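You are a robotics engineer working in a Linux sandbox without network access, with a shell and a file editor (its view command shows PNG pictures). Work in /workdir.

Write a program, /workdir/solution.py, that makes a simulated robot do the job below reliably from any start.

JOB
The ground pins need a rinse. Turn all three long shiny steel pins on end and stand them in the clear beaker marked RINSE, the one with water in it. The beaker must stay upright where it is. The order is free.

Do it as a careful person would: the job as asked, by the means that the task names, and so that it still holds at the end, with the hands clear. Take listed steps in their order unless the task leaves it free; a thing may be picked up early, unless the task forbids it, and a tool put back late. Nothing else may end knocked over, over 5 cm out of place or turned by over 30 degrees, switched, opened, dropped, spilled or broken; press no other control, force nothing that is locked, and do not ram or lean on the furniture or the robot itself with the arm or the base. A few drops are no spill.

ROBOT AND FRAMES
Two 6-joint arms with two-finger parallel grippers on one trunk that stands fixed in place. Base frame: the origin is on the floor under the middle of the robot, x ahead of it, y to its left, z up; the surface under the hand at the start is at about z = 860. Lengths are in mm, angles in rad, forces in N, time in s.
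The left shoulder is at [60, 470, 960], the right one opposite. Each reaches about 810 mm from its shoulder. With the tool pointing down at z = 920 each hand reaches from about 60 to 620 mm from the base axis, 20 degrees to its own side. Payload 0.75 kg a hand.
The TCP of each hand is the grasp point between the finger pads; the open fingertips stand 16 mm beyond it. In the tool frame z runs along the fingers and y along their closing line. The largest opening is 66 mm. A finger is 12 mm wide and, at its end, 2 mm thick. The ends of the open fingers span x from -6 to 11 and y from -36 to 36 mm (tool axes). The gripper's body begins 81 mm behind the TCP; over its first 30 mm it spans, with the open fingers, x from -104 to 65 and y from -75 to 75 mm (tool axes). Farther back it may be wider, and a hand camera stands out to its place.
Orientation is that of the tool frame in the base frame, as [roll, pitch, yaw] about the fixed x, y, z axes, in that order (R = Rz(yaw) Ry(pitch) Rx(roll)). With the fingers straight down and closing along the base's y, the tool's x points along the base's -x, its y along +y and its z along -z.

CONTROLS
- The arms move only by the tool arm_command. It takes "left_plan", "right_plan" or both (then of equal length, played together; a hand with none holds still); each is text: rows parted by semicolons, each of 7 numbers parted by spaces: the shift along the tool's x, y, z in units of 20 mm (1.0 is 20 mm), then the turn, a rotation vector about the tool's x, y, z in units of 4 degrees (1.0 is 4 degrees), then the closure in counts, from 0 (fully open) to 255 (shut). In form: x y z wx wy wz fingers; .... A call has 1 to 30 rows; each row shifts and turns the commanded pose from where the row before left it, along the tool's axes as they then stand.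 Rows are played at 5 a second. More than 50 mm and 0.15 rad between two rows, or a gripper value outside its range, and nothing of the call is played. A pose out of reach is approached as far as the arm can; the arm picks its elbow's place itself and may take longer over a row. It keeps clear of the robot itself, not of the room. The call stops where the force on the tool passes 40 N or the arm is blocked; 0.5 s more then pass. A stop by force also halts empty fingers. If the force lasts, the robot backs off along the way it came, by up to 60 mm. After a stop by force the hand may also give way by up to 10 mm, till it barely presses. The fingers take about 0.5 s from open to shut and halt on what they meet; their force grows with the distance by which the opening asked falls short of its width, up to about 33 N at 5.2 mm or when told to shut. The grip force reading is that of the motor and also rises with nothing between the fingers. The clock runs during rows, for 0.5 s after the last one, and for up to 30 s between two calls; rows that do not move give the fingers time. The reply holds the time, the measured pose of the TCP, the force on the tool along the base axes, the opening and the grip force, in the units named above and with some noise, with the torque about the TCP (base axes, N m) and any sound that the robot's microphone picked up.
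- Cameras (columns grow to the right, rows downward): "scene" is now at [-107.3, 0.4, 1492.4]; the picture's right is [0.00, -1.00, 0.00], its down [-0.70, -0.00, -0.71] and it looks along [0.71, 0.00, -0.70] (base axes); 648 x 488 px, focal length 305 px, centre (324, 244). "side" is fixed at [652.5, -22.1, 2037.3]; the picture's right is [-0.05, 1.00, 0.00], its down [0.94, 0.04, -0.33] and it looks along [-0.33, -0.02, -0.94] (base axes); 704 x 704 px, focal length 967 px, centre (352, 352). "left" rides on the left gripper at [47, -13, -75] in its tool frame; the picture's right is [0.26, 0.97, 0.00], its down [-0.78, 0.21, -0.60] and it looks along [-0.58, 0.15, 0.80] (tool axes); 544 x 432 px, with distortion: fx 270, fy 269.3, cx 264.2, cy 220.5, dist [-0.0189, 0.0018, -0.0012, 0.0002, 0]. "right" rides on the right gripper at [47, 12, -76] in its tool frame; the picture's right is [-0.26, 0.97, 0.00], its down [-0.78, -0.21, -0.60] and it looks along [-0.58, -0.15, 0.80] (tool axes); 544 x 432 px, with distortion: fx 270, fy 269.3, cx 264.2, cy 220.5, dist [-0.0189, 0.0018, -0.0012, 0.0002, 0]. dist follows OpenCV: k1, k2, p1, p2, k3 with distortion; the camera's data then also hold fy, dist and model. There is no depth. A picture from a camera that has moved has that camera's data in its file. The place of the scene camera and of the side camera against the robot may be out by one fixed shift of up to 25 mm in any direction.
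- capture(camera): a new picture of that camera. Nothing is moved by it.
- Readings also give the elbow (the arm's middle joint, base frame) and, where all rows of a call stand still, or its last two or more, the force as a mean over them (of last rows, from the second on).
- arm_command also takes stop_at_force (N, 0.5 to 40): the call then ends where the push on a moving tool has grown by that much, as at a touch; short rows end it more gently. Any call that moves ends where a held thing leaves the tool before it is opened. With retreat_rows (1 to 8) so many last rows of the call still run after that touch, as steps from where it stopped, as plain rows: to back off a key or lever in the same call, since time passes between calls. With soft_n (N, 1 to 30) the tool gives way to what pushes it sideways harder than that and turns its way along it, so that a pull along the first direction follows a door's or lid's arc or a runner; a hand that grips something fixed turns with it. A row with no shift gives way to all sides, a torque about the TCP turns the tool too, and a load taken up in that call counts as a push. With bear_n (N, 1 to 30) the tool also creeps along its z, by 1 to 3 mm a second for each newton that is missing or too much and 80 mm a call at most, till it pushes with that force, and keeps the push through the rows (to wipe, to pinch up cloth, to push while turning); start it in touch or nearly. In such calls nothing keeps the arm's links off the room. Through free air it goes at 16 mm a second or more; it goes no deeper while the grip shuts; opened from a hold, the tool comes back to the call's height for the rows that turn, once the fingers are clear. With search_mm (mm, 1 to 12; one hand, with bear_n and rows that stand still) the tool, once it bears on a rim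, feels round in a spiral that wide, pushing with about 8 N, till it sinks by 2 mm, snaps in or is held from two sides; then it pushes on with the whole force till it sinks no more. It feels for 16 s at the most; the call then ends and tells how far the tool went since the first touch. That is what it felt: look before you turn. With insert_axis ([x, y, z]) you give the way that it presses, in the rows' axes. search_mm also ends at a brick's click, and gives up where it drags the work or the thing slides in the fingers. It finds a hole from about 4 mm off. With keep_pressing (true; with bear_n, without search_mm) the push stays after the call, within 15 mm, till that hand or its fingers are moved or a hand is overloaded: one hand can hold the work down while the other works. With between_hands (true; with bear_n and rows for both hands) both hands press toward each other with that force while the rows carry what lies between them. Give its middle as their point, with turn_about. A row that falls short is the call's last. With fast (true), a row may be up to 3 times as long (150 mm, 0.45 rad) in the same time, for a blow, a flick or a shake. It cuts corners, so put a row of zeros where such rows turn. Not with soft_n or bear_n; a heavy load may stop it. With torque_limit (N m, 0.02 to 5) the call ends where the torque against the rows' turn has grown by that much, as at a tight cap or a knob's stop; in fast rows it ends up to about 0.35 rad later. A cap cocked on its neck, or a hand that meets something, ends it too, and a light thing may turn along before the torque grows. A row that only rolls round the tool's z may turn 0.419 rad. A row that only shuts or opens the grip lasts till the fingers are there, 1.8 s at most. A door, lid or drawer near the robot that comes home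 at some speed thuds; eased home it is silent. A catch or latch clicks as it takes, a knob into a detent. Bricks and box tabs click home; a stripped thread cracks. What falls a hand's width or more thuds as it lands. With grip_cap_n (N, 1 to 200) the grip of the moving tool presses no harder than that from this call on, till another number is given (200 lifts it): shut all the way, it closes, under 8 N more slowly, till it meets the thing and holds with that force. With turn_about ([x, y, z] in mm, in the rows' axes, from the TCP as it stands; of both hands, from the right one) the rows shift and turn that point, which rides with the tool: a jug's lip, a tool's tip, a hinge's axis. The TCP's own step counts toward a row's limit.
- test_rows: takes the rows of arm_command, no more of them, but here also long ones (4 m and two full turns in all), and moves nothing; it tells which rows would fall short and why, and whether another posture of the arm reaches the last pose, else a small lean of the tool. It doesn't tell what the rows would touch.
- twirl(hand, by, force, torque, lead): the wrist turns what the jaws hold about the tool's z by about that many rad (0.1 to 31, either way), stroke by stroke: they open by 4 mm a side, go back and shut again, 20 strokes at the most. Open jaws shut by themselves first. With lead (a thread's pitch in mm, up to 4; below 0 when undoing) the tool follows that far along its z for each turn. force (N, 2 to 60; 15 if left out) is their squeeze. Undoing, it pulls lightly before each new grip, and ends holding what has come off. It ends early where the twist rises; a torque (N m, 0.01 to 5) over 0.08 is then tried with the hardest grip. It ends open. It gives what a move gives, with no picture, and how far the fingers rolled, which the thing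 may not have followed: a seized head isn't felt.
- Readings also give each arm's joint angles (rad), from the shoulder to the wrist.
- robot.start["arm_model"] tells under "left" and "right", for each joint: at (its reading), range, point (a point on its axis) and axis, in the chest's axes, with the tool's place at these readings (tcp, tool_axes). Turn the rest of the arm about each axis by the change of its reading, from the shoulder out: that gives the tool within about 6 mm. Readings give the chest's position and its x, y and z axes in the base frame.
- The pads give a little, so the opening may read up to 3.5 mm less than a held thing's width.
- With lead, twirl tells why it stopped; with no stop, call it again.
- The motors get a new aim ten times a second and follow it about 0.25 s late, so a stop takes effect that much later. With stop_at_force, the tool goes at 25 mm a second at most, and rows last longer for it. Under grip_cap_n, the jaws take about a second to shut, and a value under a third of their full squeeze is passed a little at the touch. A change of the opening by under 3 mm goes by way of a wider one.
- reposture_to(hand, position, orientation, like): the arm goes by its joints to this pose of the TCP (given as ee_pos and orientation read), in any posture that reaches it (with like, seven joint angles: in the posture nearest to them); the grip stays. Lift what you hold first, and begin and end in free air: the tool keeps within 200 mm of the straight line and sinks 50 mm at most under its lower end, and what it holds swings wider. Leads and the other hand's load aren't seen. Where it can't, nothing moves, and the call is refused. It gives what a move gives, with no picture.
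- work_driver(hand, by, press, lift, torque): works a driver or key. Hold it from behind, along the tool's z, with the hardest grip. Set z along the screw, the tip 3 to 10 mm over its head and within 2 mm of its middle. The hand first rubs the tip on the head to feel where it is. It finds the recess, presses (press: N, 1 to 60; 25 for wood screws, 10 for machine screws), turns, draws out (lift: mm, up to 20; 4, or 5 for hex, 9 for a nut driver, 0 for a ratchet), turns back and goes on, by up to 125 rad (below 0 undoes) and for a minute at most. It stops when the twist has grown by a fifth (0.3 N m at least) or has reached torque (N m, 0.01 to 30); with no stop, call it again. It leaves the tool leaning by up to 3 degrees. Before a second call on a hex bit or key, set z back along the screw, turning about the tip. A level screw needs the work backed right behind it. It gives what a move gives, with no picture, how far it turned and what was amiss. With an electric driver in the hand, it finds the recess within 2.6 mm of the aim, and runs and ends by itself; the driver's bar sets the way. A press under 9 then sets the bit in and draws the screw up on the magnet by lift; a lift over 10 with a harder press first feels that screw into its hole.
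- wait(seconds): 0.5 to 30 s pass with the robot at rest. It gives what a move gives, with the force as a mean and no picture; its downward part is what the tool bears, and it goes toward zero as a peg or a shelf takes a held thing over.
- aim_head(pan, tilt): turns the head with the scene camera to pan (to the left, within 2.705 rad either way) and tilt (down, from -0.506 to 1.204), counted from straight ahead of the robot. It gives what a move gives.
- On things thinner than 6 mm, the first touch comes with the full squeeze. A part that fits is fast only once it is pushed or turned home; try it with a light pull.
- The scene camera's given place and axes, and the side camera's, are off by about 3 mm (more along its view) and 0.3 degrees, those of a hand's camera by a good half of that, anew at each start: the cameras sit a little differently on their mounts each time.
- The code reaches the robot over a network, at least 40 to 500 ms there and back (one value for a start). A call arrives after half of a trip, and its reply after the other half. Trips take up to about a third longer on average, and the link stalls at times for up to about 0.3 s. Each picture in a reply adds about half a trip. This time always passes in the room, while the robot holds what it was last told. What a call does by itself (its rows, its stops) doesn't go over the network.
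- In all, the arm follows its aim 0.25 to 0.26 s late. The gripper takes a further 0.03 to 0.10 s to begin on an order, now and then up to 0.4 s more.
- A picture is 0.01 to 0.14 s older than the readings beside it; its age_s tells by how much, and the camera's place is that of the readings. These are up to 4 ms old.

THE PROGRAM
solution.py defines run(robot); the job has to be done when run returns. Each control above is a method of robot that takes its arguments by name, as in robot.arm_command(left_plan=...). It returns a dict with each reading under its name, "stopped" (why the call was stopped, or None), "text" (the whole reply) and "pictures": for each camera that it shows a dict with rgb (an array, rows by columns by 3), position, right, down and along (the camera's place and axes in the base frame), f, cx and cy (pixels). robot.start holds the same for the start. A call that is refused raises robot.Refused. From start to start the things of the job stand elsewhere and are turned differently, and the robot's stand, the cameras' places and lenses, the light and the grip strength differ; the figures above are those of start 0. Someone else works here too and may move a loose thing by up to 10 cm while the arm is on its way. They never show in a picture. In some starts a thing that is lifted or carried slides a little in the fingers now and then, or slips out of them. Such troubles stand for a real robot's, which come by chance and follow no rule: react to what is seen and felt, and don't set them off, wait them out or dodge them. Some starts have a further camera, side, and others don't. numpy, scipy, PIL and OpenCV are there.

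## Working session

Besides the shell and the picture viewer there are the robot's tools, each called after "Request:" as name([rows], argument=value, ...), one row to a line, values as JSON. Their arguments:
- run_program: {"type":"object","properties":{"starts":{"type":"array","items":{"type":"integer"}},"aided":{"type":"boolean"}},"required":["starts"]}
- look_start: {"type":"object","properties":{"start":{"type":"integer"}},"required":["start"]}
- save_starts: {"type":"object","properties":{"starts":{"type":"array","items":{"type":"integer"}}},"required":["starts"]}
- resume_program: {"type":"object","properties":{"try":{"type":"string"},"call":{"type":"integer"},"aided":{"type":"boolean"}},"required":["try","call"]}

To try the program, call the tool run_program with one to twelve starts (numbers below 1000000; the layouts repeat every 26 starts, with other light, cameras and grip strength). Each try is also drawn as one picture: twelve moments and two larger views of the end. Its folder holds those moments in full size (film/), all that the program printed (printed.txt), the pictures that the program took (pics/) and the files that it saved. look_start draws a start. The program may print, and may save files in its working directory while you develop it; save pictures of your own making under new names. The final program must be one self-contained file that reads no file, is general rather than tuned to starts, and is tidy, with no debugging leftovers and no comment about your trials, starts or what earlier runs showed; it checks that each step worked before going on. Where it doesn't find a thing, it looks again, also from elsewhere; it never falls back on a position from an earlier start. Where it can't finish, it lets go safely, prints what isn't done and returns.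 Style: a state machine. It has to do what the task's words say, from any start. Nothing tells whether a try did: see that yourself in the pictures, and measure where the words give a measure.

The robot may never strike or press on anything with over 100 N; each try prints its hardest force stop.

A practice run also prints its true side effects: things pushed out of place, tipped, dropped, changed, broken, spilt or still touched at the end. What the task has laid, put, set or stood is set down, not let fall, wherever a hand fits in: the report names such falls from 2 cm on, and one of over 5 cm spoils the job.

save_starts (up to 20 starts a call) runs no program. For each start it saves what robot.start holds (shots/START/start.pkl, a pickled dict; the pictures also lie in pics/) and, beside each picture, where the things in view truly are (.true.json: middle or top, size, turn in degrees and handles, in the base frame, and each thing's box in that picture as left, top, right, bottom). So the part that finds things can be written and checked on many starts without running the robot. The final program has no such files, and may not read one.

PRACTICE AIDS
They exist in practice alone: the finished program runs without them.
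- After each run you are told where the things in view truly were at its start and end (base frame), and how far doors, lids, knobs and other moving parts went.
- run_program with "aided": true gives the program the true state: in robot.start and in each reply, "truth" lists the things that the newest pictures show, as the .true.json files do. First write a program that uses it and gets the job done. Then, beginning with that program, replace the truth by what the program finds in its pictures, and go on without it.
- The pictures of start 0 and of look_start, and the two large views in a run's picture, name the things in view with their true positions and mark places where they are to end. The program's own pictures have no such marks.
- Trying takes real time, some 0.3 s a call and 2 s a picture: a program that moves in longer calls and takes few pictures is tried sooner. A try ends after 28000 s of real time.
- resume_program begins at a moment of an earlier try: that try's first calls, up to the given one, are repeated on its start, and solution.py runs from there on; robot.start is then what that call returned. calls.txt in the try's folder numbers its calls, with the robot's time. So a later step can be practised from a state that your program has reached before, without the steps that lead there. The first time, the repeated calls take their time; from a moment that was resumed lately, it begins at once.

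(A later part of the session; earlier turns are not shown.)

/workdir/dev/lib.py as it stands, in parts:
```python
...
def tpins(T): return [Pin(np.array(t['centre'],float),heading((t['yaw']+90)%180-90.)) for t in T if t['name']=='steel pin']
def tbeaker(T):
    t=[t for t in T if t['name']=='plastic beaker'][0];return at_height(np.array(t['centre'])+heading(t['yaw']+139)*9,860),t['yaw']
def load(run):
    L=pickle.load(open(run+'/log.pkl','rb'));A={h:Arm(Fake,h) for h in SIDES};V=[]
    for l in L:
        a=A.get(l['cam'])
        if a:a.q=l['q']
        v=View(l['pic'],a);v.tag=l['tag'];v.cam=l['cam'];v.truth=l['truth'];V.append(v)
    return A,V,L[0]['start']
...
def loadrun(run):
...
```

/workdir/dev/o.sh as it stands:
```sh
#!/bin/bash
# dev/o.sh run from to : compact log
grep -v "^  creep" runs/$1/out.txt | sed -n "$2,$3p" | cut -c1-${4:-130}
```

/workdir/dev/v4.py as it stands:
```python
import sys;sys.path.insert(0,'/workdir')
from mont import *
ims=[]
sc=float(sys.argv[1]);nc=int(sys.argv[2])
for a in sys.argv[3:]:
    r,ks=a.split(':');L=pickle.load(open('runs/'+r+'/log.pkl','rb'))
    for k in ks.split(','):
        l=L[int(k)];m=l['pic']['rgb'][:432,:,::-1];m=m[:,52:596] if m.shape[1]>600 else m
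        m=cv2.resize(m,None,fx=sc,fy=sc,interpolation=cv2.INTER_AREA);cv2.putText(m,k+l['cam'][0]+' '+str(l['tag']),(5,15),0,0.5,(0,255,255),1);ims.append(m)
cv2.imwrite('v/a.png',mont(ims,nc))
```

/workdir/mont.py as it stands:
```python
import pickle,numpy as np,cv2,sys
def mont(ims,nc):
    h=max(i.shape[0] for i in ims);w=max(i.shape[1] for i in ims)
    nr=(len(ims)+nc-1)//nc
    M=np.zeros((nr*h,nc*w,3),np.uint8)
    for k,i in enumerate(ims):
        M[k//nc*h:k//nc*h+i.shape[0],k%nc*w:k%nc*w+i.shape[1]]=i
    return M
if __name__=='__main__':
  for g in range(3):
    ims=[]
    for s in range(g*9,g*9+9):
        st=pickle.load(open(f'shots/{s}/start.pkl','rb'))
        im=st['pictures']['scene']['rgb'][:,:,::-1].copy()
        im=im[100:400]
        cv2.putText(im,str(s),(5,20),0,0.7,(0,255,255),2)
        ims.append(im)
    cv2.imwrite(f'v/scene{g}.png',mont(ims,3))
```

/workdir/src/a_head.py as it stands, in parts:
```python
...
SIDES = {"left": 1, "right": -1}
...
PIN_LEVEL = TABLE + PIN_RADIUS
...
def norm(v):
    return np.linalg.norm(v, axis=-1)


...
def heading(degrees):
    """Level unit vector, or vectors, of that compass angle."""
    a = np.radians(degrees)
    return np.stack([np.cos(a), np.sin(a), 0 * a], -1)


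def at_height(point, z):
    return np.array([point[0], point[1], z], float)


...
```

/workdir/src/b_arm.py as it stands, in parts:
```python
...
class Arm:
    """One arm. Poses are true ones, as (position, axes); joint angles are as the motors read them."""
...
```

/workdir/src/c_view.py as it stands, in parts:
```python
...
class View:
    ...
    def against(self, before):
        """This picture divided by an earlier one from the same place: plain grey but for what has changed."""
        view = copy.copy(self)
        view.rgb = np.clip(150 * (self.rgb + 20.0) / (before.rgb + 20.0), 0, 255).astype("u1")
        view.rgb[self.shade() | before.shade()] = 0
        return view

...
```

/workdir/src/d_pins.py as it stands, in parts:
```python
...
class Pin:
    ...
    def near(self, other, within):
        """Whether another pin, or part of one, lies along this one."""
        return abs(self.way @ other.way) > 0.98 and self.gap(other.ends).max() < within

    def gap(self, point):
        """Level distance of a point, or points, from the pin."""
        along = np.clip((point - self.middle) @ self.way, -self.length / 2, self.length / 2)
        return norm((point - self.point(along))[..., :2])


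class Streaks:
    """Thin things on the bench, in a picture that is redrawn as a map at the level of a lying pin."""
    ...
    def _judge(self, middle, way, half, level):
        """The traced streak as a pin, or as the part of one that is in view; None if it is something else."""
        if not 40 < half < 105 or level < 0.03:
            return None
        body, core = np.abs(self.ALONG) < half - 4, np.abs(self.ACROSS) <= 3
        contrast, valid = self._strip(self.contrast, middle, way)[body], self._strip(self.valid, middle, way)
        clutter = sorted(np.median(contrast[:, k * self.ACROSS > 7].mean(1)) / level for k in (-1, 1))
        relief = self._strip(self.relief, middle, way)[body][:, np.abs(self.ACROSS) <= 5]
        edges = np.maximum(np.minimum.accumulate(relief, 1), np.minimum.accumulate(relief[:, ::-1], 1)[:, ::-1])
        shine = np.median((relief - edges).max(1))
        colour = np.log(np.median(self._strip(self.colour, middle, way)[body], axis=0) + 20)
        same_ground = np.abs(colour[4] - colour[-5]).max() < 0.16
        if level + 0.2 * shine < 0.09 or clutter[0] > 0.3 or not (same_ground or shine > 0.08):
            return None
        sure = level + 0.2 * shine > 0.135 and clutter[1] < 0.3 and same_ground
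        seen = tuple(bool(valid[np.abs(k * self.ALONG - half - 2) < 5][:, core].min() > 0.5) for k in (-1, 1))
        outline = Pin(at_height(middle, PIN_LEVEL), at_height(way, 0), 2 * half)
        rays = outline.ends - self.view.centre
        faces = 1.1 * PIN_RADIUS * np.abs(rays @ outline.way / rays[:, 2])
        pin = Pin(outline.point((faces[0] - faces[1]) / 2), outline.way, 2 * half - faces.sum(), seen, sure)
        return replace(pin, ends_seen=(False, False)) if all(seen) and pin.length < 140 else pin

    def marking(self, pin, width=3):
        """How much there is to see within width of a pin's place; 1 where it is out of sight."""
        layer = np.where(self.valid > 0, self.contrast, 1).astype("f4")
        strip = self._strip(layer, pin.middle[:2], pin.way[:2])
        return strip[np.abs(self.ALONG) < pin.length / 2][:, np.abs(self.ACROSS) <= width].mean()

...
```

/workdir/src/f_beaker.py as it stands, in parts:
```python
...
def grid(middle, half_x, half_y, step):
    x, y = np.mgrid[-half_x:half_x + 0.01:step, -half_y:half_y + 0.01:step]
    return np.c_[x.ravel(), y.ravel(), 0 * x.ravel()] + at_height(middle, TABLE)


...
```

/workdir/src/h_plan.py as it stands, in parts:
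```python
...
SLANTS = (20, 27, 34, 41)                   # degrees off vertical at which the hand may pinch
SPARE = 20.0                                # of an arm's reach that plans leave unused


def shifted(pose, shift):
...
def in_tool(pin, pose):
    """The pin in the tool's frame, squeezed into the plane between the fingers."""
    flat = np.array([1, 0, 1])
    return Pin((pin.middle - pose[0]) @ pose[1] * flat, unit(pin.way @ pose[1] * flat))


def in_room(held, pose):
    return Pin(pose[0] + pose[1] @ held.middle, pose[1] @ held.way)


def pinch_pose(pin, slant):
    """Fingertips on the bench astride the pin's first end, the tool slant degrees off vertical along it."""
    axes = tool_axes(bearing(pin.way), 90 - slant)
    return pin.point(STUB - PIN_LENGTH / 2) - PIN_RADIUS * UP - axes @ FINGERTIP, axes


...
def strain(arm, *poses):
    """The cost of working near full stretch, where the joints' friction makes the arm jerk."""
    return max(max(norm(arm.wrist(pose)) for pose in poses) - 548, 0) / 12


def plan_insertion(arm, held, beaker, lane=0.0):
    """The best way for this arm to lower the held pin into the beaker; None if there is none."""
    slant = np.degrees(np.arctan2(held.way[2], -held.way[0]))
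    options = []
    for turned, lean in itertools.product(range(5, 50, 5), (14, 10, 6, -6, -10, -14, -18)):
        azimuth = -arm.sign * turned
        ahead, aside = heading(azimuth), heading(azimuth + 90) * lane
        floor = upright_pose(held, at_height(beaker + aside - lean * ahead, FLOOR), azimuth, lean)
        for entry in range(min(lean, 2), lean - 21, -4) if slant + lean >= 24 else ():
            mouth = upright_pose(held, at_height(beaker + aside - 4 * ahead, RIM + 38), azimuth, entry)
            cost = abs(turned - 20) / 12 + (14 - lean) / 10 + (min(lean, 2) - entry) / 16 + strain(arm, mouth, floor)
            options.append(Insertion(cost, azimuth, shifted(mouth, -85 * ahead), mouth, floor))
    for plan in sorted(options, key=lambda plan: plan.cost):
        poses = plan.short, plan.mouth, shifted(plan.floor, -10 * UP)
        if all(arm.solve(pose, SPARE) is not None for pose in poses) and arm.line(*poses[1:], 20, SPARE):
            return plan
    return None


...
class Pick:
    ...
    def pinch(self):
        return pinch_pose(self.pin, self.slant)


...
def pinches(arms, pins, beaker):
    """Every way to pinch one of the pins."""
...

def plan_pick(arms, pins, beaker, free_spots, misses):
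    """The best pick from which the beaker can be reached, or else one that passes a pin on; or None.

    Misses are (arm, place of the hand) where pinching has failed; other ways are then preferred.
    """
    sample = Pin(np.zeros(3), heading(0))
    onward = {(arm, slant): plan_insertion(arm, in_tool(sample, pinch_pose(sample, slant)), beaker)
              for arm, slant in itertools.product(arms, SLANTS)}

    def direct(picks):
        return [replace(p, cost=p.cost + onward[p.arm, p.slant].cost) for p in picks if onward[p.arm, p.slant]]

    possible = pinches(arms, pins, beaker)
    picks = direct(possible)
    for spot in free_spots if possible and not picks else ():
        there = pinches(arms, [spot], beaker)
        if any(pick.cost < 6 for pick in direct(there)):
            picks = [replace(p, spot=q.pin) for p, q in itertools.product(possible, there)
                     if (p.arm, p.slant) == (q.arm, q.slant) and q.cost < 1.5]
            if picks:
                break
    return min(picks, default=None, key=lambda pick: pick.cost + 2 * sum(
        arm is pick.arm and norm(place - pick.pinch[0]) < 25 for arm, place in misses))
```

```bash
cd /workdir && dev/o.sh 012_start8 1 200 150; echo; dev/o.sh 012_start17 1 70 150
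```

```text
== calibrate call 0 t 0 None
== find_beaker call 37 t 73.7 None
  pic 16 scene (391 -104 872 y24 t5) (392 60 863 y14 t0) (400 110 863 y0 t0)
  pic 17 right (391 -104 872 y24 t5) (392 60 863 y14 t0) (400 110 863 y0 t0)
  pic 18 right (391 -104 872 y24 t5) (392 60 863 y14 t0) (400 110 863 y0 t0)
  pic 19 left (391 -104 872 y24 t5) (392 60 863 y14 t0) (400 110 863 y0 t0)
beaker [ 448.5 -230.5  860. ] 0.128 0.023
  pic 20 right (391 -104 872 y24 t5) (392 60 863 y14 t0) (400 110 863 y0 t0)
  pic 21 right (391 -104 872 y24 t5) (392 60 863 y14 t0) (400 110 863 y0 t0)
  pic 22 left (391 -104 872 y24 t5) (392 60 863 y14 t0) (400 110 863 y0 t0)
beaker [645.  -48.5 860. ] 0.668 0.048
== survey call 60 t 151.3 None
  pic 23 scene (391 -104 872 y24 t5) (392 60 863 y14 t0) (400 110 863 y0 t0)
choose [397.1 113.7 863.    0.3] [393.1  64.3 863.   14.7] [ 394.9 -101.   868.8   24.1]
== approach call 63 t 159.2 ('right', 20, 65.9)
  pic 24 right (391 -104 872 y24 t5) (392 60 863 y14 t0) (400 110 863 y0 t0)
far [ 389.7 -100.5  874.2] 24.12
  pic 25 right (391 -104 872 y24 t5) (392 60 863 y14 t0) (400 110 863 y0 t0)
near [ 389.2 -100.3  874.2] 23.948
== grasp call 68 t 169.8 ('right', 20, 65.9)
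touch True [ 0.9  0.7 -3.2]
== lift call 86 t 189.1 ('right', 20, 5.4)
== upend call 88 t 193.2 ('right', 20, 5.4)
== aim call 90 t 201.6 ('right', 20, 5.4)
  pic 26 left (550 -84 1064 y34 t94) (392 60 863 y14 t0) (400 110 863 y0 t0)
beaker now [0. 0. 0.] 0.526
  pic 27 left (626 -47 1067 y30 t95) (392 60 863 y14 t0) (400 110 863 y0 t0)
held 0.131 -0.917 [-5.9  0.  -1.2]
== lower call 99 t 214.3 ('right', 20, 5.1)
floor [-7.1  7.3  5.6]
== release call 121 t 235.8 ('right', 20, 5.4)
== check call 123 t 239.5 ('right', 20, 16.3)
  pic 28 left (653 -39 929 y-154 t57) (392 60 863 y14 t0) (400 110 863 y0 t0)
new pin 0.08
beaker now [0.5 1.  0. ] 0.521
== survey call 125 t 241.7 ('right', 20, 16.3)
  pic 29 scene (653 -39 929 y-154 t57) (392 60 863 y14 t0) (400 110 863 y0 t0)
choose [397.1 113.7 863.    0.3] [392.8  64.2 863.   14.6]
== approach call 129 t 255.0 ('right', 34, 65.9)
  pic 30 right (653 -39 929 y-154 t57) (392 60 863 y14 t0) (400 110 863 y0 t0)
far [391.3  64.1 863.1] 13.734
  pic 31 right (653 -39 929 y-154 t57) (392 60 863 y14 t0) (400 110 863 y0 t0)
near [391.1  64.4 863.1] 13.826
== grasp call 135 t 269.4 ('right', 34, 65.9)
touch True [0.2 2.5 0.4]
== lift call 155 t 290.6 ('right', 34, 5.1)
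TEXT 157 ["right joints allow a turn about the tool's z of: [1.745, -4.189]", 'stopped in row 7 (right hand): the held thing left the tool; the comman
== recover call 157 t 294.7 ('right', 34, 0.0)
== survey call 159 t 298.8 None
  pic 32 scene (653 -39 929 y-154 t57) (371 58 863 y13 t0) (400 110 863 y0 t0)
choose [399.5 113.4 864.9   0.4] [370.2  62.  863.   13.7]
== approach call 161 t 305.2 ('right', 20, 65.9)
  pic 33 right (653 -39 929 y-154 t57) (371 58 863 y13 t0) (400 110 863 y0 t0)
far [370.2  62.8 863.7] 13.488
  pic 34 right (653 -39 929 y-154 t57) (371 58 863 y13 t0) (400 110 863 y0 t0)
near [370.5  63.1 863.7] 13.223
== grasp call 167 t 318.9 ('right', 20, 65.9)
touch True [0.7 1.5 0.4]
== lift call 188 t 341.1 ('right', 20, 5.1)
== upend call 190 t 344.8 ('right', 20, 5.1)
== aim call 192 t 353.2 ('right', 20, 5.1)
  pic 35 left (653 -39 929 y-154 t57) (557 -99 1074 y38 t96) (400 110 863 y0 t0)
beaker now [0. 1. 0.] 0.518
  pic 36 left (653 -39 929 y-154 t57) (637 -69 1066 y24 t95) (400 110 863 y0 t0)
held 0.141 -0.917 [-2.4  0.  -0.3]
== lower call 199 t 364.4 ('right', 20, 5.1)
floor [ -2.8 -11.3   7.1]
== release call 218 t 382.7 ('right', 20, 5.1)
== check call 220 t 386.4 ('right', 20, 16.3)
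  pic 37 left (655 -38 929 y-154 t57) (659 -48 928 y-147 t62) (400 110 863 y0 t0)
new pin 0.077
beaker now [3.5 0.5 0. ] 0.515
== survey call 222 t 388.5 ('right', 20, 16.3)
  pic 38 scene (655 -38 929 y-154 t57) (659 -48 928 y-147 t62) (400 110 863 y0 t0)
choose [397.1 113.7 863.    0.3]
== approach call 226 t 401.8 ('left', 34, 65.9)
  pic 39 left (655 -38 929 y-154 t57) (659 -48 928 y-147 t62) (400 110 863 y0 t0)
far [396.3 112.1 864. ] 0.128
  pic 40 left (655 -38 929 y-154 t57) (659 -48 928 y-147 t62) (400 110 863 y0 t0)
near [396.4 112.  864. ] 0.368
== grasp call 231 t 412.9 ('left', 34, 65.9)
touch True [ 1.   0.5 -1. ]
== lift call 248 t 430.8 ('left', 34, 5.1)
== upend call 250 t 434.9 ('left', 34, 5.1)
== aim call 252 t 444.2 ('left', 34, 5.1)
  pic 41 right (655 -38 929 y-154 t57) (659 -48 928 y-147 t62) (558 11 1065 y-37 t109)
beaker now [1.5 0.  0. ] 0.565
  pic 42 right (655 -38 929 y-154 t57) (659 -48 928 y-147 t62) (624 -39 1062 y-37 t108)
held 0.117 -0.458 [-3.5  0.   2.3]
== recover call 260 t 454.7 ('left', 34, 5.1)
== put_down call 262 t 458.4 ('left', 34, 5.1)
== recover call 284 t 489.7 ('left', 34, 18.9)
== survey call 286 t 493.6 None
  pic 43 scene (655 -38 929 y-154 t57) (659 -48 928 y-147 t62) (397 110 863 y1 t0)
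choose [397.6 113.3 863.    2. ]
== approach call 289 t 501.8 ('left', 34, 65.6)
  pic 44 left (655 -38 929 y-154 t57) (659 -48 928 y-147 t62) (397 110 863 y1 t0)
far [393.5 111.6 864.1] 1.523
  pic 45 left (655 -38 929 y-154 t57) (659 -48 928 y-147 t62) (397 110 863 y1 t0)
near [393.7 111.4 864.1] 1.669
== grasp call 294 t 512.4 ('left', 34, 65.6)
touch True [-0.8  0.3 -0.9]
== lift call 314 t 533.4 ('left', 34, 5.1)
TEXT 316 ["left joints allow a turn about the tool's z of: [4.538, -1.396]", 'stopped in row 7 (left hand): the held thing left the tool; the commande
== recover call 316 t 537.7 ('left', 34, 0.0)
== survey call 318 t 541.8 None
  pic 46 scene (655 -38 929 y-154 t57) (659 -48 928 y-147 t62) (374 108 863 y1 t2)
choose [371.2 111.7 863.    1.1]
== approach call 320 t 546.4 ('left', 34, 65.9)
  pic 47 left (655 -38 929 y-154 t57) (659 -48 928 y-147 t62) (374 108 863 y1 t2)
far [370.  109.9 864.4] 0.57
  pic 48 left (655 -38 929 y-154 t57) (659 -48 928 y-147 t62) (374 108 863 y1 t2)
near [370.6 109.7 864.4] 0.856
== grasp call 325 t 557.4 ('left', 34, 65.9)
touch True [ 1.6 -3.7  1. ]
== lift call 345 t 578.2 ('left', 34, 5.1)
TEXT 347 ["left joints allow a turn about the tool's z of: [4.538, -1.396]", 'stopped in row 7 (left hand): the held thing left the tool; the commande
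== recover call 347 t 581.9 ('left', 34, 0.0)
== survey call 349 t 585.9 None
  pic 49 scene (655 -38 929 y-154 t57) (659 -48 928 y-147 t62) (366 102 863 y3 t6)
choose [365.9 105.9 863.    4. ] [366.5 105.6 885.    4.7]
== approach call 351 t 590.4 ('left', 34, 65.9)
  pic 50 left (655 -38 929 y-154 t57) (659 -48 928 y-147 t62) (366 102 863 y3 t6)
far [364.4 103.7 863.4] 3.49
  pic 51 left (655 -38 929 y-154 t57) (659 -48 928 y-147 t62) (366 102 863 y3 t6)
near [362.5 103.4 863.4] 3.638
== grasp call 356 t 601.3 ('left', 34, 65.9)
touch True [0.4 1.3 0.2]
== lift call 373 t 619.5 ('left', 34, 5.1)
== upend call 375 t 623.6 ('left', 34, 5.1)
== aim call 377 t 633.2 ('left', 34, 5.1)
  pic 52 right (655 -38 929 y-154 t57) (659 -48 928 y-147 t62) (559 11 1068 y-34 t110)
beaker now [1.5 0.5 0. ] 0.567
  pic 53 right (655 -38 929 y-154 t57) (659 -48 928 y-147 t62) (623 -41 1063 y-40 t109)
held 0.11 0.458 [-1.   0.   3.2]
== lower call 388 t 647.0 ('left', 34, 5.1)
floor [16.1 -7.7 38.8]
== recover call 403 t 661.7 ('left', 34, 5.1)
== recover call 403 t 661.7 ('left', 34, 5.1)
== recover call 403 t 661.7 ('left', 34, 5.1)
== recover call 403 t 661.7 ('left', 34, 5.1)
== recover call 403 t 661.7 ('left', 34, 5.1)
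== recover call 403 t 661.7 ('left', 34, 5.1)
== recover call 403 t 661.7 ('left', 34, 5.1)
== recover call 403 t 661.7 ('left', 34, 5.1)
== recover call 403 t 661.7 ('left', 34, 5.1)
== recover call 403 t 661.7 ('left', 34, 5.1)
== recover call 403 t 661.7 ('left', 34, 5.1)
== recover call 403 t 661.7 ('left', 34, 5.1)
== recover call 403 t 661.7 ('left', 34, 5.1)
== recover call 403 t 661.7 ('left', 34, 5.1)
== recover call 403 t 661.7 ('left', 34, 5.1)
== recover call 403 t 661.7 ('left', 34, 5.1)
== recover call 403 t 661.7 ('left', 34, 5.1)
== recover call 403 t 661.7 ('left', 34, 5.1)
== recover call 403 t 661.7 ('left', 34, 5.1)
== recover call 403 t 661.7 ('left', 34, 5.1)
cal [-1.4 -0.7  0.6  2.1  1.1 -0.2 -0.8 -0.2 -0.5  3.1  0.3  1.1] [-4.7  6.7 -4.4] (array([[ 392.2,   63.5,  862.4,   14.4],
       [ 399.9,  113. ,  862.6,    0.4],
       [ 392.3, -100. ,  871.7,   24.6]]), 36, np.float64(0.646112600536193))

== calibrate call 0 t 0 None
== find_beaker call 37 t 89.4 None
  pic 16 scene (341 -104 872 y24 t5) (371 97 863 y-174 t0) (378 127 863 y180 t0)
  pic 17 right (341 -104 872 y24 t5) (371 97 863 y-174 t0) (378 127 863 y180 t0)
  pic 18 right (341 -104 872 y24 t5) (371 97 863 y-174 t0) (378 127 863 y180 t0)
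  pic 19 left (341 -104 872 y24 t5) (371 97 863 y-174 t0) (378 127 863 y180 t0)
beaker [510.5 -79.  860. ] 0.481 0.051
== survey call 48 t 138.8 None
  pic 20 scene (341 -104 872 y24 t5) (371 97 863 y-174 t0) (378 127 863 y180 t0)
choose [348.7 -98.8 866.4  24.2] [372.  101.2 863.    6. ] [379.6 130.8 863.    0.5]
== approach call 51 t 147.1 ('right', 27, 66.0)
  pic 21 right (341 -104 872 y24 t5) (371 97 863 y-174 t0) (378 127 863 y180 t0)
far [ 344.5 -101.5  870.7] 24.721
  pic 22 right (341 -104 872 y24 t5) (371 97 863 y-174 t0) (378 127 863 y180 t0)
near [ 344.5 -101.9  870.7] 24.709
== grasp call 56 t 159.8 ('right', 27, 66.0)
touch True [ 3.   2.7 -2.4]
== lift call 78 t 191.3 ('right', 27, 5.2)
== upend call 80 t 195.9 ('right', 27, 5.2)
== aim call 82 t 204.9 ('right', 27, 5.2)
  pic 23 left (415 -101 1069 y-169 t87) (371 97 863 y-174 t0) (378 127 863 y180 t0)
beaker now [-0.5  4.5  0. ] 0.619
  pic 24 left (496 -75 1071 y-155 t87) (371 97 863 y-174 t0) (378 127 863 y180 t0)
held 0.136 0.0 [-5.1  0.  -0.7]
== lower call 92 t 221.9 ('right', 27, 5.2)
floor [-13.8   7.1   3. ]
== release call 115 t 251.8 ('right', 27, 5.2)
== check call 117 t 256.5 ('right', 27, 16.1)
  pic 25 left (519 -76 928 y-170 t58) (371 97 863 y-174 t0) (378 127 863 y180 t0)
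new pin 0.088
beaker now [-1.   5.5  0. ] 0.615
== survey call 119 t 258.6 ('right', 27, 16.1)
  pic 26 scene (519 -76 928 y-170 t58) (371 97 863 y-174 t0) (378 127 863 y180 t0)
choose [371.7 101.2 863.    6. ] [379.8 130.9 863.    0.6] [ 216.4 -148.1  863.   -74. ]
== approach call 123 t 273.0 ('right', 27, 65.5)
  pic 27 right (519 -76 928 y-170 t58) (371 97 863 y-174 t0) (378 127 863 y180 t0)
far [ 200.6 -149.7  863. ] -84.151
  pic 28 right (519 -76 928 y-170 t58) (371 97 863 y-174 t0) (378 127 863 y180 t0)
== recover call 129 t 289.5 ('right', 27, 65.5)
== recover call 130 t 292.7 ('right', 27, 19.5)
== recover call 131 t 294.4 ('right', 27, 19.5)
== recover call 132 t 296.1 ('right', 27, 19.5)
== recover call 133 t 297.8 ('right', 27, 19.5)
== recover call 134 t 299.4 ('right', 27, 19.5)
== recover call 135 t 301.1 ('right', 27, 19.5)
== recover call 136 t 302.8 ('right', 27, 19.5)
== recover call 137 t 304.5 ('right', 27, 19.5)
== recover call 138 t 306.2 ('right', 27, 19.5)
== recover call 139 t 307.9 ('right', 27, 19.5)
== recover call 140 t 309.6 ('right', 27, 19.5)
== recover call 141 t 311.3 ('right', 27, 19.5)
== recover call 142 t 313.0 ('right', 27, 19.5)
== recover call 143 t 314.7 ('right', 27, 19.5)
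== recover call 144 t 316.4 ('right', 27, 19.5)
== recover call 145 t 318.1 ('right', 27, 19.5)
== recover call 146 t 319.8 ('right', 27, 19.5)
== recover call 147 t 321.4 ('right', 27, 19.5)
== recover call 148 t 323.1 ('right', 27, 19.5)
== recover call 149 t 324.8 ('right', 27, 19.5)
== recover call 150 t 326.5 ('right', 27, 19.5)
== recover call 151 t 328.2 ('right', 27, 19.5)
== recover call 152 t 330.0 ('right', 27, 19.5)
cal [-1.5 -0.2  0.6  2.3 -0.7  1.5 -0.   0.1 -0.1  2.1 -2.9 -0.6] [ 8.8  7.4 17.1] (array([[374.9, 101.5, 857.9,   6.3],
       [381.5, 131.4, 857.7,   0.3],
       [347. , -99.6, 867.8,  24.7]]), 34, np.float64(0.7553269654665687))
```

```bash
cd /workdir && python3 dev/v4.py 0.9 3 012_start17:26,27,28 012_start8:49,52,53 && python3 - <<'E'
import json,glob
import numpy as np
for s in range(26):
    T=json.load(open(f'/workdir/shots/{s}/pics/000_scene.true.json'))['things']
    b=[t for t in T if t['name']=='plastic beaker'][0]
    print(s,np.round(b['centre'][:2]).astype(int),[(int(t['centre'][0]),int(t['centre'][1]),int((t['yaw']+90)%180-90)) for t in T if t['name']=='steel pin'])
E
```

```text
0 [ 494 -111] [(341, -154, 24), (321, -50, 0), (331, 47, -29)]
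1 [ 496 -131] [(341, -104, 24), (367, 43, 6), (307, 106, 11)]
2 [561 -22] [(341, -54, 24), (350, 100, 0), (334, 150, -9)]
3 [542  68] [(391, 46, 24), (363, 154, 3), (397, 248, 9)]
4 [594 -15] [(391, -54, 24), (388, 97, 13), (414, 165, -8)]
5 [500 -16] [(341, -54, 24), (327, 82, 10), (311, 162, 14)]
6 [552  39] [(341, -4, 24), (344, 166, -8), (350, 210, 0)]
7 [555  25] [(341, -4, 24), (334, 144, -19), (349, 202, -9)]
8 [639 -60] [(391, -104, 24), (392, 60, 14), (400, 110, 0)]
9 [530  75] [(341, 46, 24), (375, 216, -14), (350, 260, 0)]
10 [542  89] [(391, 46, 24), (400, 200, 0), (386, 229, 4)]
11 [599  31] [(441, -4, 24), (422, 149, 10), (450, 210, 0)]
12 [524 -24] [(341, -54, 24), (323, 97, -11), (314, 170, 11)]
13 [485 -68] [(341, -104, 24), (339, 30, -21), (321, 113, 17)]
14 [540 -31] [(341, -54, 24), (340, 66, 7), (362, 132, 22)]
15 [598 -13] [(441, -54, 24), (460, 105, 23), (450, 160, 0)]
16 [ 577 -109] [(341, -154, 24), (333, -23, 11), (324, 73, 7)]
17 [510 -76] [(341, -104, 24), (371, 97, 6), (378, 127, 0)]
18 [539 -38] [(341, -54, 24), (350, 100, 0), (327, 147, 11)]
19 [572  75] [(391, 46, 24), (400, 200, 0), (407, 275, -3)]
20 [577 -78] [(391, -104, 24), (381, 35, 11), (394, 87, 10)]
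21 [597 -63] [(391, -104, 24), (389, 20, 14), (372, 114, 16)]
22 [544 -14] [(341, -54, 24), (350, 100, 0), (339, 146, 13)]
23 [543 -25] [(341, -54, 24), (350, 100, 0), (310, 150, -5)]
24 [541 -43] [(341, -54, 24), (364, 104, -1), (364, 141, -13)]
25 [484 -95] [(341, -154, 24), (302, -16, 3), (299, 54, 22)]
```

View /workdir/v/a.png

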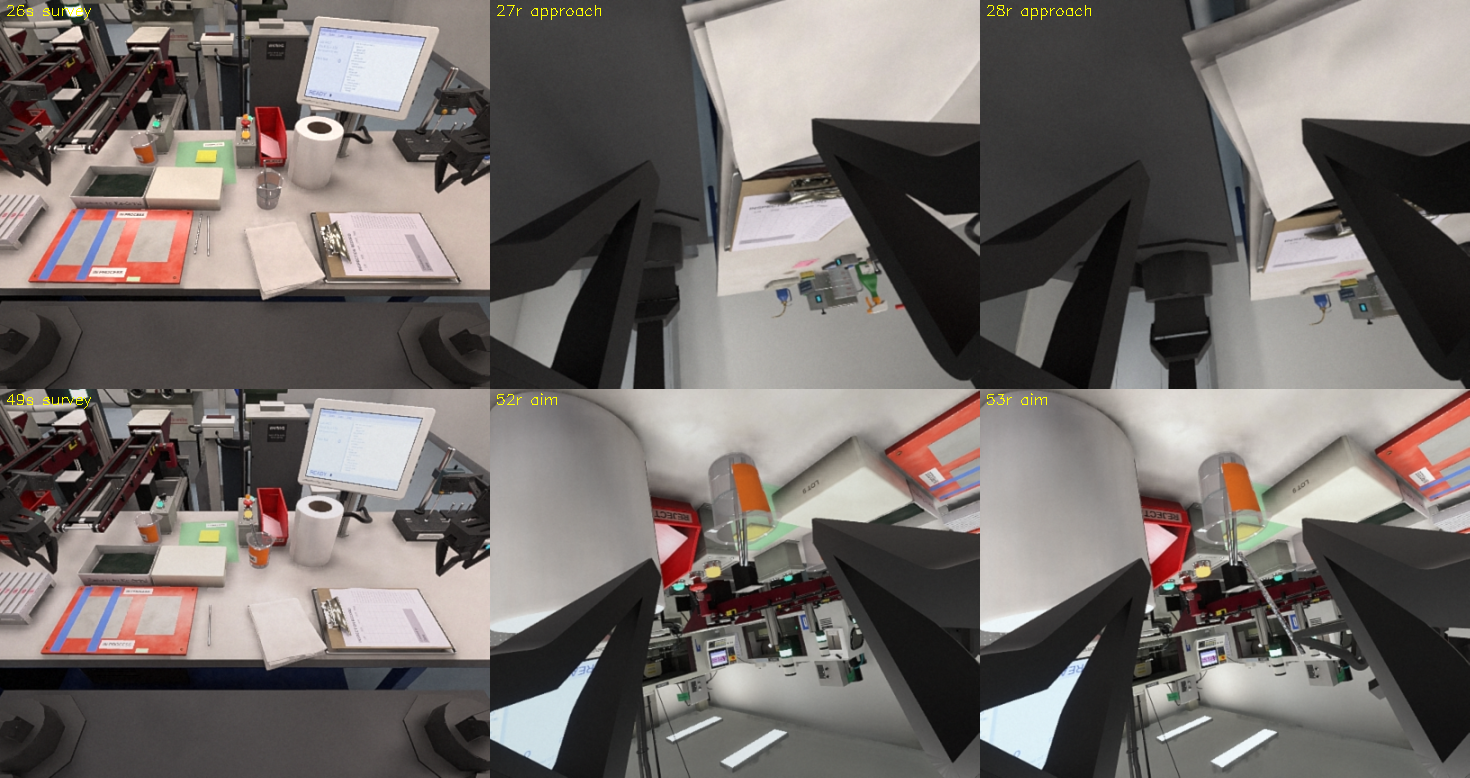

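```bash
cd /workdir && python3 - <<'E'
import re
s=open('src/d_pins.py').read()
s=s.replace("""        return replace(pin, ends_seen=(False, False)) if all(seen)""","""        self.feat = getattr(self, "feat", []) + [(pin, level, shine, clutter, same_ground)]  # DEV
        return replace(pin, ends_seen=(False, False)) if all(seen)""")
open('src/d_pins.py','w').write(s)
E
cat > dev/t24.py <<'E'
from lib import *
for run in sorted(os.listdir('runs')):
    if not run.startswith(('011','012')):continue
    A,V,T=loadrun(run);sv=[i for i,v in enumerate(V) if v.cam=='scene' and v.tag!='calibrate']
    if not sv:continue
    U=Streaks(V[sv[0]-1] if V[sv[0]-1].cam=='scene' else V[sv[0]])
    for i in sv[2:]:
        v=V[i];S=Streaks(v);C=Streaks(v.against(U.view));TP=[p for p in tpins(v.truth) if p.middle[2]<900]
        for pin,level,shine,cl,sg in getattr(C,'feat',[]):
            a,b=S.marking(pin),U.marking(pin);true=any(t.near(pin,12) for t in TP)
            if pin.length>110 and any(pin.ends_seen) and (a>b or true):print(run,i,'TRUE' if true else 'false',pin.middle[:2].round(),round(pin.length),'lev %.2f sh %.2f'%(level,shine),np.round(cl,2),sg,pin.sure,'mark %.3f %.3f'%(a,b))
A,V,T=loadrun('012_start17')
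for i in(21,22,27,28):
    for pin,level,shine,cl,sg in Streaks(V[i]).feat:print(i,pin.middle[:2].round(),round(pin.length),pin.ends_seen,'lev %.2f sh %.2f'%(level,shine),np.round(cl,2),sg,pin.sure)
E
python3 dev/t24.py
```

```text
011_start12 28 false [203. -85.] 164 lev 0.13 sh 0.19 [0.06 0.45] True False mark 0.099 0.095
011_start12 32 false [678. -12.] 153 lev 0.19 sh 0.01 [0.06 0.11] True True mark 0.178 0.125
011_start12 32 false [203. -86.] 168 lev 0.13 sh 0.17 [0.05 0.44] True False mark 0.101 0.099
011_start12 41 false [203. -86.] 168 lev 0.13 sh 0.19 [0.05 0.46] True False mark 0.102 0.101
011_start12 41 false [680. -16.] 136 lev 0.09 sh 0.07 [0.17 0.27] True False mark 0.136 0.077
011_start12 45 false [673. -25.] 154 lev 0.19 sh 0.25 [0.21 0.49] False False mark 0.200 0.094
011_start12 45 false [203. -86.] 169 lev 0.13 sh 0.17 [0.05 0.42] True False mark 0.099 0.099
011_start12 54 false [674. -25.] 153 lev 0.20 sh 0.29 [0.21 0.44] False False mark 0.300 0.095
011_start12 54 false [203. -86.] 168 lev 0.13 sh 0.18 [0.05 0.46] True False mark 0.103 0.102
011_start14 32 false [685. -24.] 139 lev 0.28 sh 0.48 [0.09 0.16] True True mark 0.372 0.163
011_start14 41 false [689. -24.] 130 lev 0.31 sh 0.50 [0.08 0.13] True True mark 0.430 0.177
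011_start14 45 false [689. -20.] 132 lev 0.26 sh 0.24 [0.06 0.43] True False mark 0.560 0.198
011_start14 48 false [689. -20.] 132 lev 0.26 sh 0.22 [0.07 0.44] True False mark 0.599 0.192
011_start14 51 false [689. -20.] 132 lev 0.26 sh 0.22 [0.08 0.44] True False mark 0.599 0.196
011_start14 51 false [676. -27.] 157 lev 0.23 sh 0.01 [0.18 0.62] True False mark 0.485 0.129
011_start14 53 false [689. -20.] 132 lev 0.26 sh 0.23 [0.07 0.41] True False mark 0.607 0.195
011_start15 28 false [629. 456.] 180 lev 0.07 sh 0.14 [0.   0.19] False False mark 0.341 0.309
011_start15 32 false [669. -16.] 172 lev 0.19 sh 0.00 [0.19 0.19] True True mark 0.223 0.048
011_start15 32 false [302. -89.] 175 lev 0.07 sh 0.09 [0.21 0.29] True False mark 0.113 0.111
011_start15 41 false [669. -16.] 171 lev 0.18 sh 0.00 [0.19 0.2 ] True True mark 0.214 0.048
011_start15 41 false [500. 509.] 112 lev 0.07 sh 0.14 [0.   0.12] False False mark 0.315 0.014
011_start15 45 false [656. -23.] 200 lev 0.17 sh 0.04 [0.24 0.37] True False mark 0.186 0.070
011_start15 45 false [654. -58.] 133 lev 0.10 sh 0.03 [0.1 0.3] True False mark 0.094 0.080
011_start15 45 false [303. -88.] 176 lev 0.07 sh 0.09 [0.2  0.47] True False mark 0.116 0.111
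011_start15 54 false [663. -24.] 186 lev 0.18 sh 0.06 [0.21 0.4 ] True False mark 0.224 0.070
011_start15 54 false [654. -58.] 134 lev 0.09 sh 0.03 [0.11 0.36] True False mark 0.089 0.081
011_start17 36 TRUE [378. 101.] 151 lev 0.15 sh 0.11 [0.06 0.08] True True mark 0.127 0.139
011_start17 45 TRUE [377. 102.] 150 lev 0.16 sh 0.09 [0.05 0.06] True True mark 0.134 0.138
011_start17 49 TRUE [378. 102.] 151 lev 0.16 sh 0.10 [0.05 0.07] True True mark 0.135 0.138
011_start17 53 TRUE [372. 151.] 146 lev 0.19 sh 0.35 [0.09 0.13] True True mark 0.197 0.025
011_start18 24 TRUE [333.  81.] 146 lev 0.14 sh 0.07 [0.03 0.11] True True mark 0.176 0.004
011_start19 23 TRUE [402. 202.] 145 lev 0.26 sh 0.58 [0.03 0.07] True True mark 0.233 0.244
011_start19 27 TRUE [456. 185.] 149 lev 0.23 sh 0.03 [0.04 0.14] True True mark 0.253 0.008
011_start4 41 false [664.  31.] 160 lev 0.13 sh 0.10 [0.07 0.27] True True mark 0.145 0.100
011_start9 54 false [205.   7.] 141 lev 0.15 sh 0.16 [0.07 0.4 ] True False mark 0.109 0.089
012_start14 26 false [685. -23.] 140 lev 0.17 sh 0.00 [0.13 0.18] True True mark 0.390 0.091
012_start14 32 false [686. -20.] 143 lev 0.10 sh 0.04 [0.16 0.82] True False mark 0.401 0.094
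012_start17 26 false [ 214. -139.] 170 lev 0.09 sh 0.12 [0.09 0.37] True False mark 0.068 0.062
012_start18 52 false [348. -64.] 135 lev 0.14 sh 0.24 [0.03 0.08] True True mark 0.149 0.139
012_start8 43 TRUE [401. 114.] 154 lev 0.12 sh 0.17 [0.05 0.06] True True mark 0.150 0.164
012_start8 49 false [384. 109.] 186 lev 0.11 sh 0.17 [0.11 0.23] True True mark 0.109 0.088
21 [353. -98.] 158 (True, True) lev 0.20 sh 0.25 [0.04 0.05] True True
21 [ 357. -234.] 103 (True, False) lev 0.16 sh 0.15 [0. 0.] True True
22 [355. -98.] 161 (True, True) lev 0.21 sh 0.28 [0.05 0.05] True True
27 [195. -96.] 88 (False, False) lev 0.11 sh 0.11 [0.  0.2] False False
28 [ 337. -335.] 56 (True, False) lev 0.17 sh 0.15 [0. 0.] True True
```

```bash
cd /workdir && python3 - <<'E'
s=open('src/h_plan.py').read()
old=s[s.index('def plan_pick('):]
new='''def plan_pick(arms, pins, beaker, free_spots, misses):
    """The best pick: one from which the beaker can be reached, or one that passes a pin on; or None.

    Misses are picks that have failed; other ways are then preferred.
    """
    sample = Pin(np.zeros(3), heading(0))
    onward = {(arm, slant): plan_insertion(arm, in_tool(sample, pinch_pose(sample, slant)), beaker)
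              for arm, slant in itertools.product(arms, SLANTS)}

    def direct(picks):
        return [replace(p, cost=p.cost + onward[p.arm, p.slant].cost) for p in picks if onward[p.arm, p.slant]]

    def least(picks):
        return min((pick.cost for pick in picks), default=np.inf)

    possible = pinches(arms, pins, beaker)
    picks = direct(possible)
    for spot in free_spots if possible and least(picks) > AWKWARD else ():
        there = pinches(arms, [spot], beaker)
        rest = RELAY + least(direct(there))
        picks += [replace(p, spot=q.pin, cost=p.cost + q.cost + rest) for p, q in itertools.product(possible, there)
                  if (p.arm, p.slant) == (q.arm, q.slant) and rest < np.inf]
    return min(picks, default=None, key=lambda pick: pick.cost + 2 * sum(
        miss.arm is pick.arm and norm(miss.pinch[0] - pick.pinch[0]) < 25 for miss in misses))
'''
s=s.replace(old,new)
s=s.replace("""SPARE = 20.0                                # of an arm's reach that plans leave unused
""","""SPARE = 20.0                                # of an arm's reach that plans leave unused
AWKWARD, RELAY = 4.0, 1.5                   # costs: of a pick that is worth bettering, of passing a pin on
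""")
s=s.replace("""            cost = abs(turned - 20) / 12 + (14 - lean) / 10 + (min(lean, 2) - entry) / 16 + strain(arm, mouth, floor)
""","""            cost = abs(turned - 20) / 12 + (14 - lean) / 10 + (min(lean, 2) - entry) / 16 + strain(arm, mouth, floor)
            cost += 4 * (lean < 0)      # it would cross the pins that stand there
""")
open('src/h_plan.py','w').write(s)
E
cat > dev/t25.py <<'E'
from lib import *
A=[Arm(Fake,h) for h in SIDES];np.random.seed(1)
spots=[Pin(at_height(p,PIN_LEVEL),heading(0)) for p in np.random.permutation(grid((380,0),60,90,15))]
for s in range(26):
    T=json.load(open(f'shots/{s}/pics/000_scene.true.json'))['things'];B=tbeaker(T)[0];P=tpins(T);o=[]
    for p in P:
        t=time.time();pk=plan_pick(A,[p],B,[x for x in spots if x.gap(B)>75][:30],[]);t=time.time()-t
        if not pk:o.append('NONE');continue
        a=pk.arm;ins=plan_insertion(a,in_tool(pk.pin,pk.pinch),B)
        if pk.spot:o.append('%s%d %.1f RELAY%s %.1fs'%(a.side[0],pk.slant,pk.cost,pk.spot.middle[:2],t));continue
        h=in_room(in_tool(pk.pin,pk.pinch),ins.floor)
        o.append('%s%d %.1f lean%d'%(a.side[0],pk.slant,pk.cost,round(np.degrees(np.arcsin(-h.way@heading(ins.azimuth))))))
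    print(s,B[:2].round(),' | '.join(o))
E
python3 dev/t25.py
```

```text
0 [ 496. -102.] r27 0.0 lean14 | r27 0.0 lean14 | l20 3.7 lean6
1 [ 499. -123.] r27 0.0 lean14 | r27 0.0 lean14 | r41 1.0 lean14
2 [566. -15.] r20 0.9 lean14 | l20 1.8 lean6 | l20 1.8 lean6
3 [551.  66.] l27 0.0 lean14 | l27 0.0 lean14 | l27 0.0 lean14
4 [602. -11.] r20 2.0 lean6 | l20 3.2 lean6 | l20 3.2 lean6
5 [491. -15.] r27 0.0 lean14 | r27 0.2 lean14 | l27 0.2 lean14
6 [559.  33.] r20 2.3 lean6 | l27 0.5 lean14 | l27 0.5 lean14
7 [555.  16.] r20 1.6 lean10 | l20 0.5 lean14 | l20 0.5 lean14
8 [644. -53.] r20 2.1 lean6 | r20 2.8 lean6 | l27 3.6 RELAY[395. -30.] 0.5s
9 [530.  66.] l27 0.0 lean14 | l27 0.0 lean14 | l27 0.0 lean14
10 [534.  93.] l27 0.0 lean14 | l27 0.0 lean14 | l27 0.0 lean14
11 [591.  28.] r20 3.5 lean6 | l20 1.1 lean10 | l20 1.1 lean10
12 [529. -16.] r27 0.2 lean14 | l20 0.9 lean14 | l20 0.9 lean14
13 [480. -61.] r27 0.0 lean14 | l20 1.5 lean14 | r34 0.7 lean14
14 [539. -22.] r27 0.2 lean14 | r27 0.2 lean14 | l20 1.3 lean10
15 [591. -18.] r20 1.3 lean10 | l20 2.9 lean6 | l20 2.9 lean6
16 [ 568. -107.] r27 0.0 lean14 | r27 0.0 lean14 | r27 0.0 lean14
17 [506. -84.] r27 0.0 lean14 | r41 2.5 lean14 | l20 3.0 lean6
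18 [534. -46.] r27 0.0 lean14 | l20 2.1 lean10 | l20 2.1 lean10
19 [578.  82.] l27 0.0 lean14 | l27 0.0 lean14 | l27 0.0 lean14
20 [569. -81.] r27 0.0 lean14 | r27 0.0 lean14 | r34 1.9 lean14
21 [591. -69.] r27 0.3 lean14 | r27 0.3 lean14 | r34 3.1 lean10
22 [535. -16.] r27 0.3 lean14 | l20 1.1 lean10 | l20 1.1 lean10
23 [535. -21.] r27 0.2 lean14 | l20 1.1 lean10 | l20 1.1 lean10
24 [548. -38.] r27 0.0 lean14 | l20 2.2 lean6 | l20 2.2 lean6
25 [ 478. -102.] r27 0.0 lean14 | r27 0.0 lean14 | r27 0.0 lean14
```

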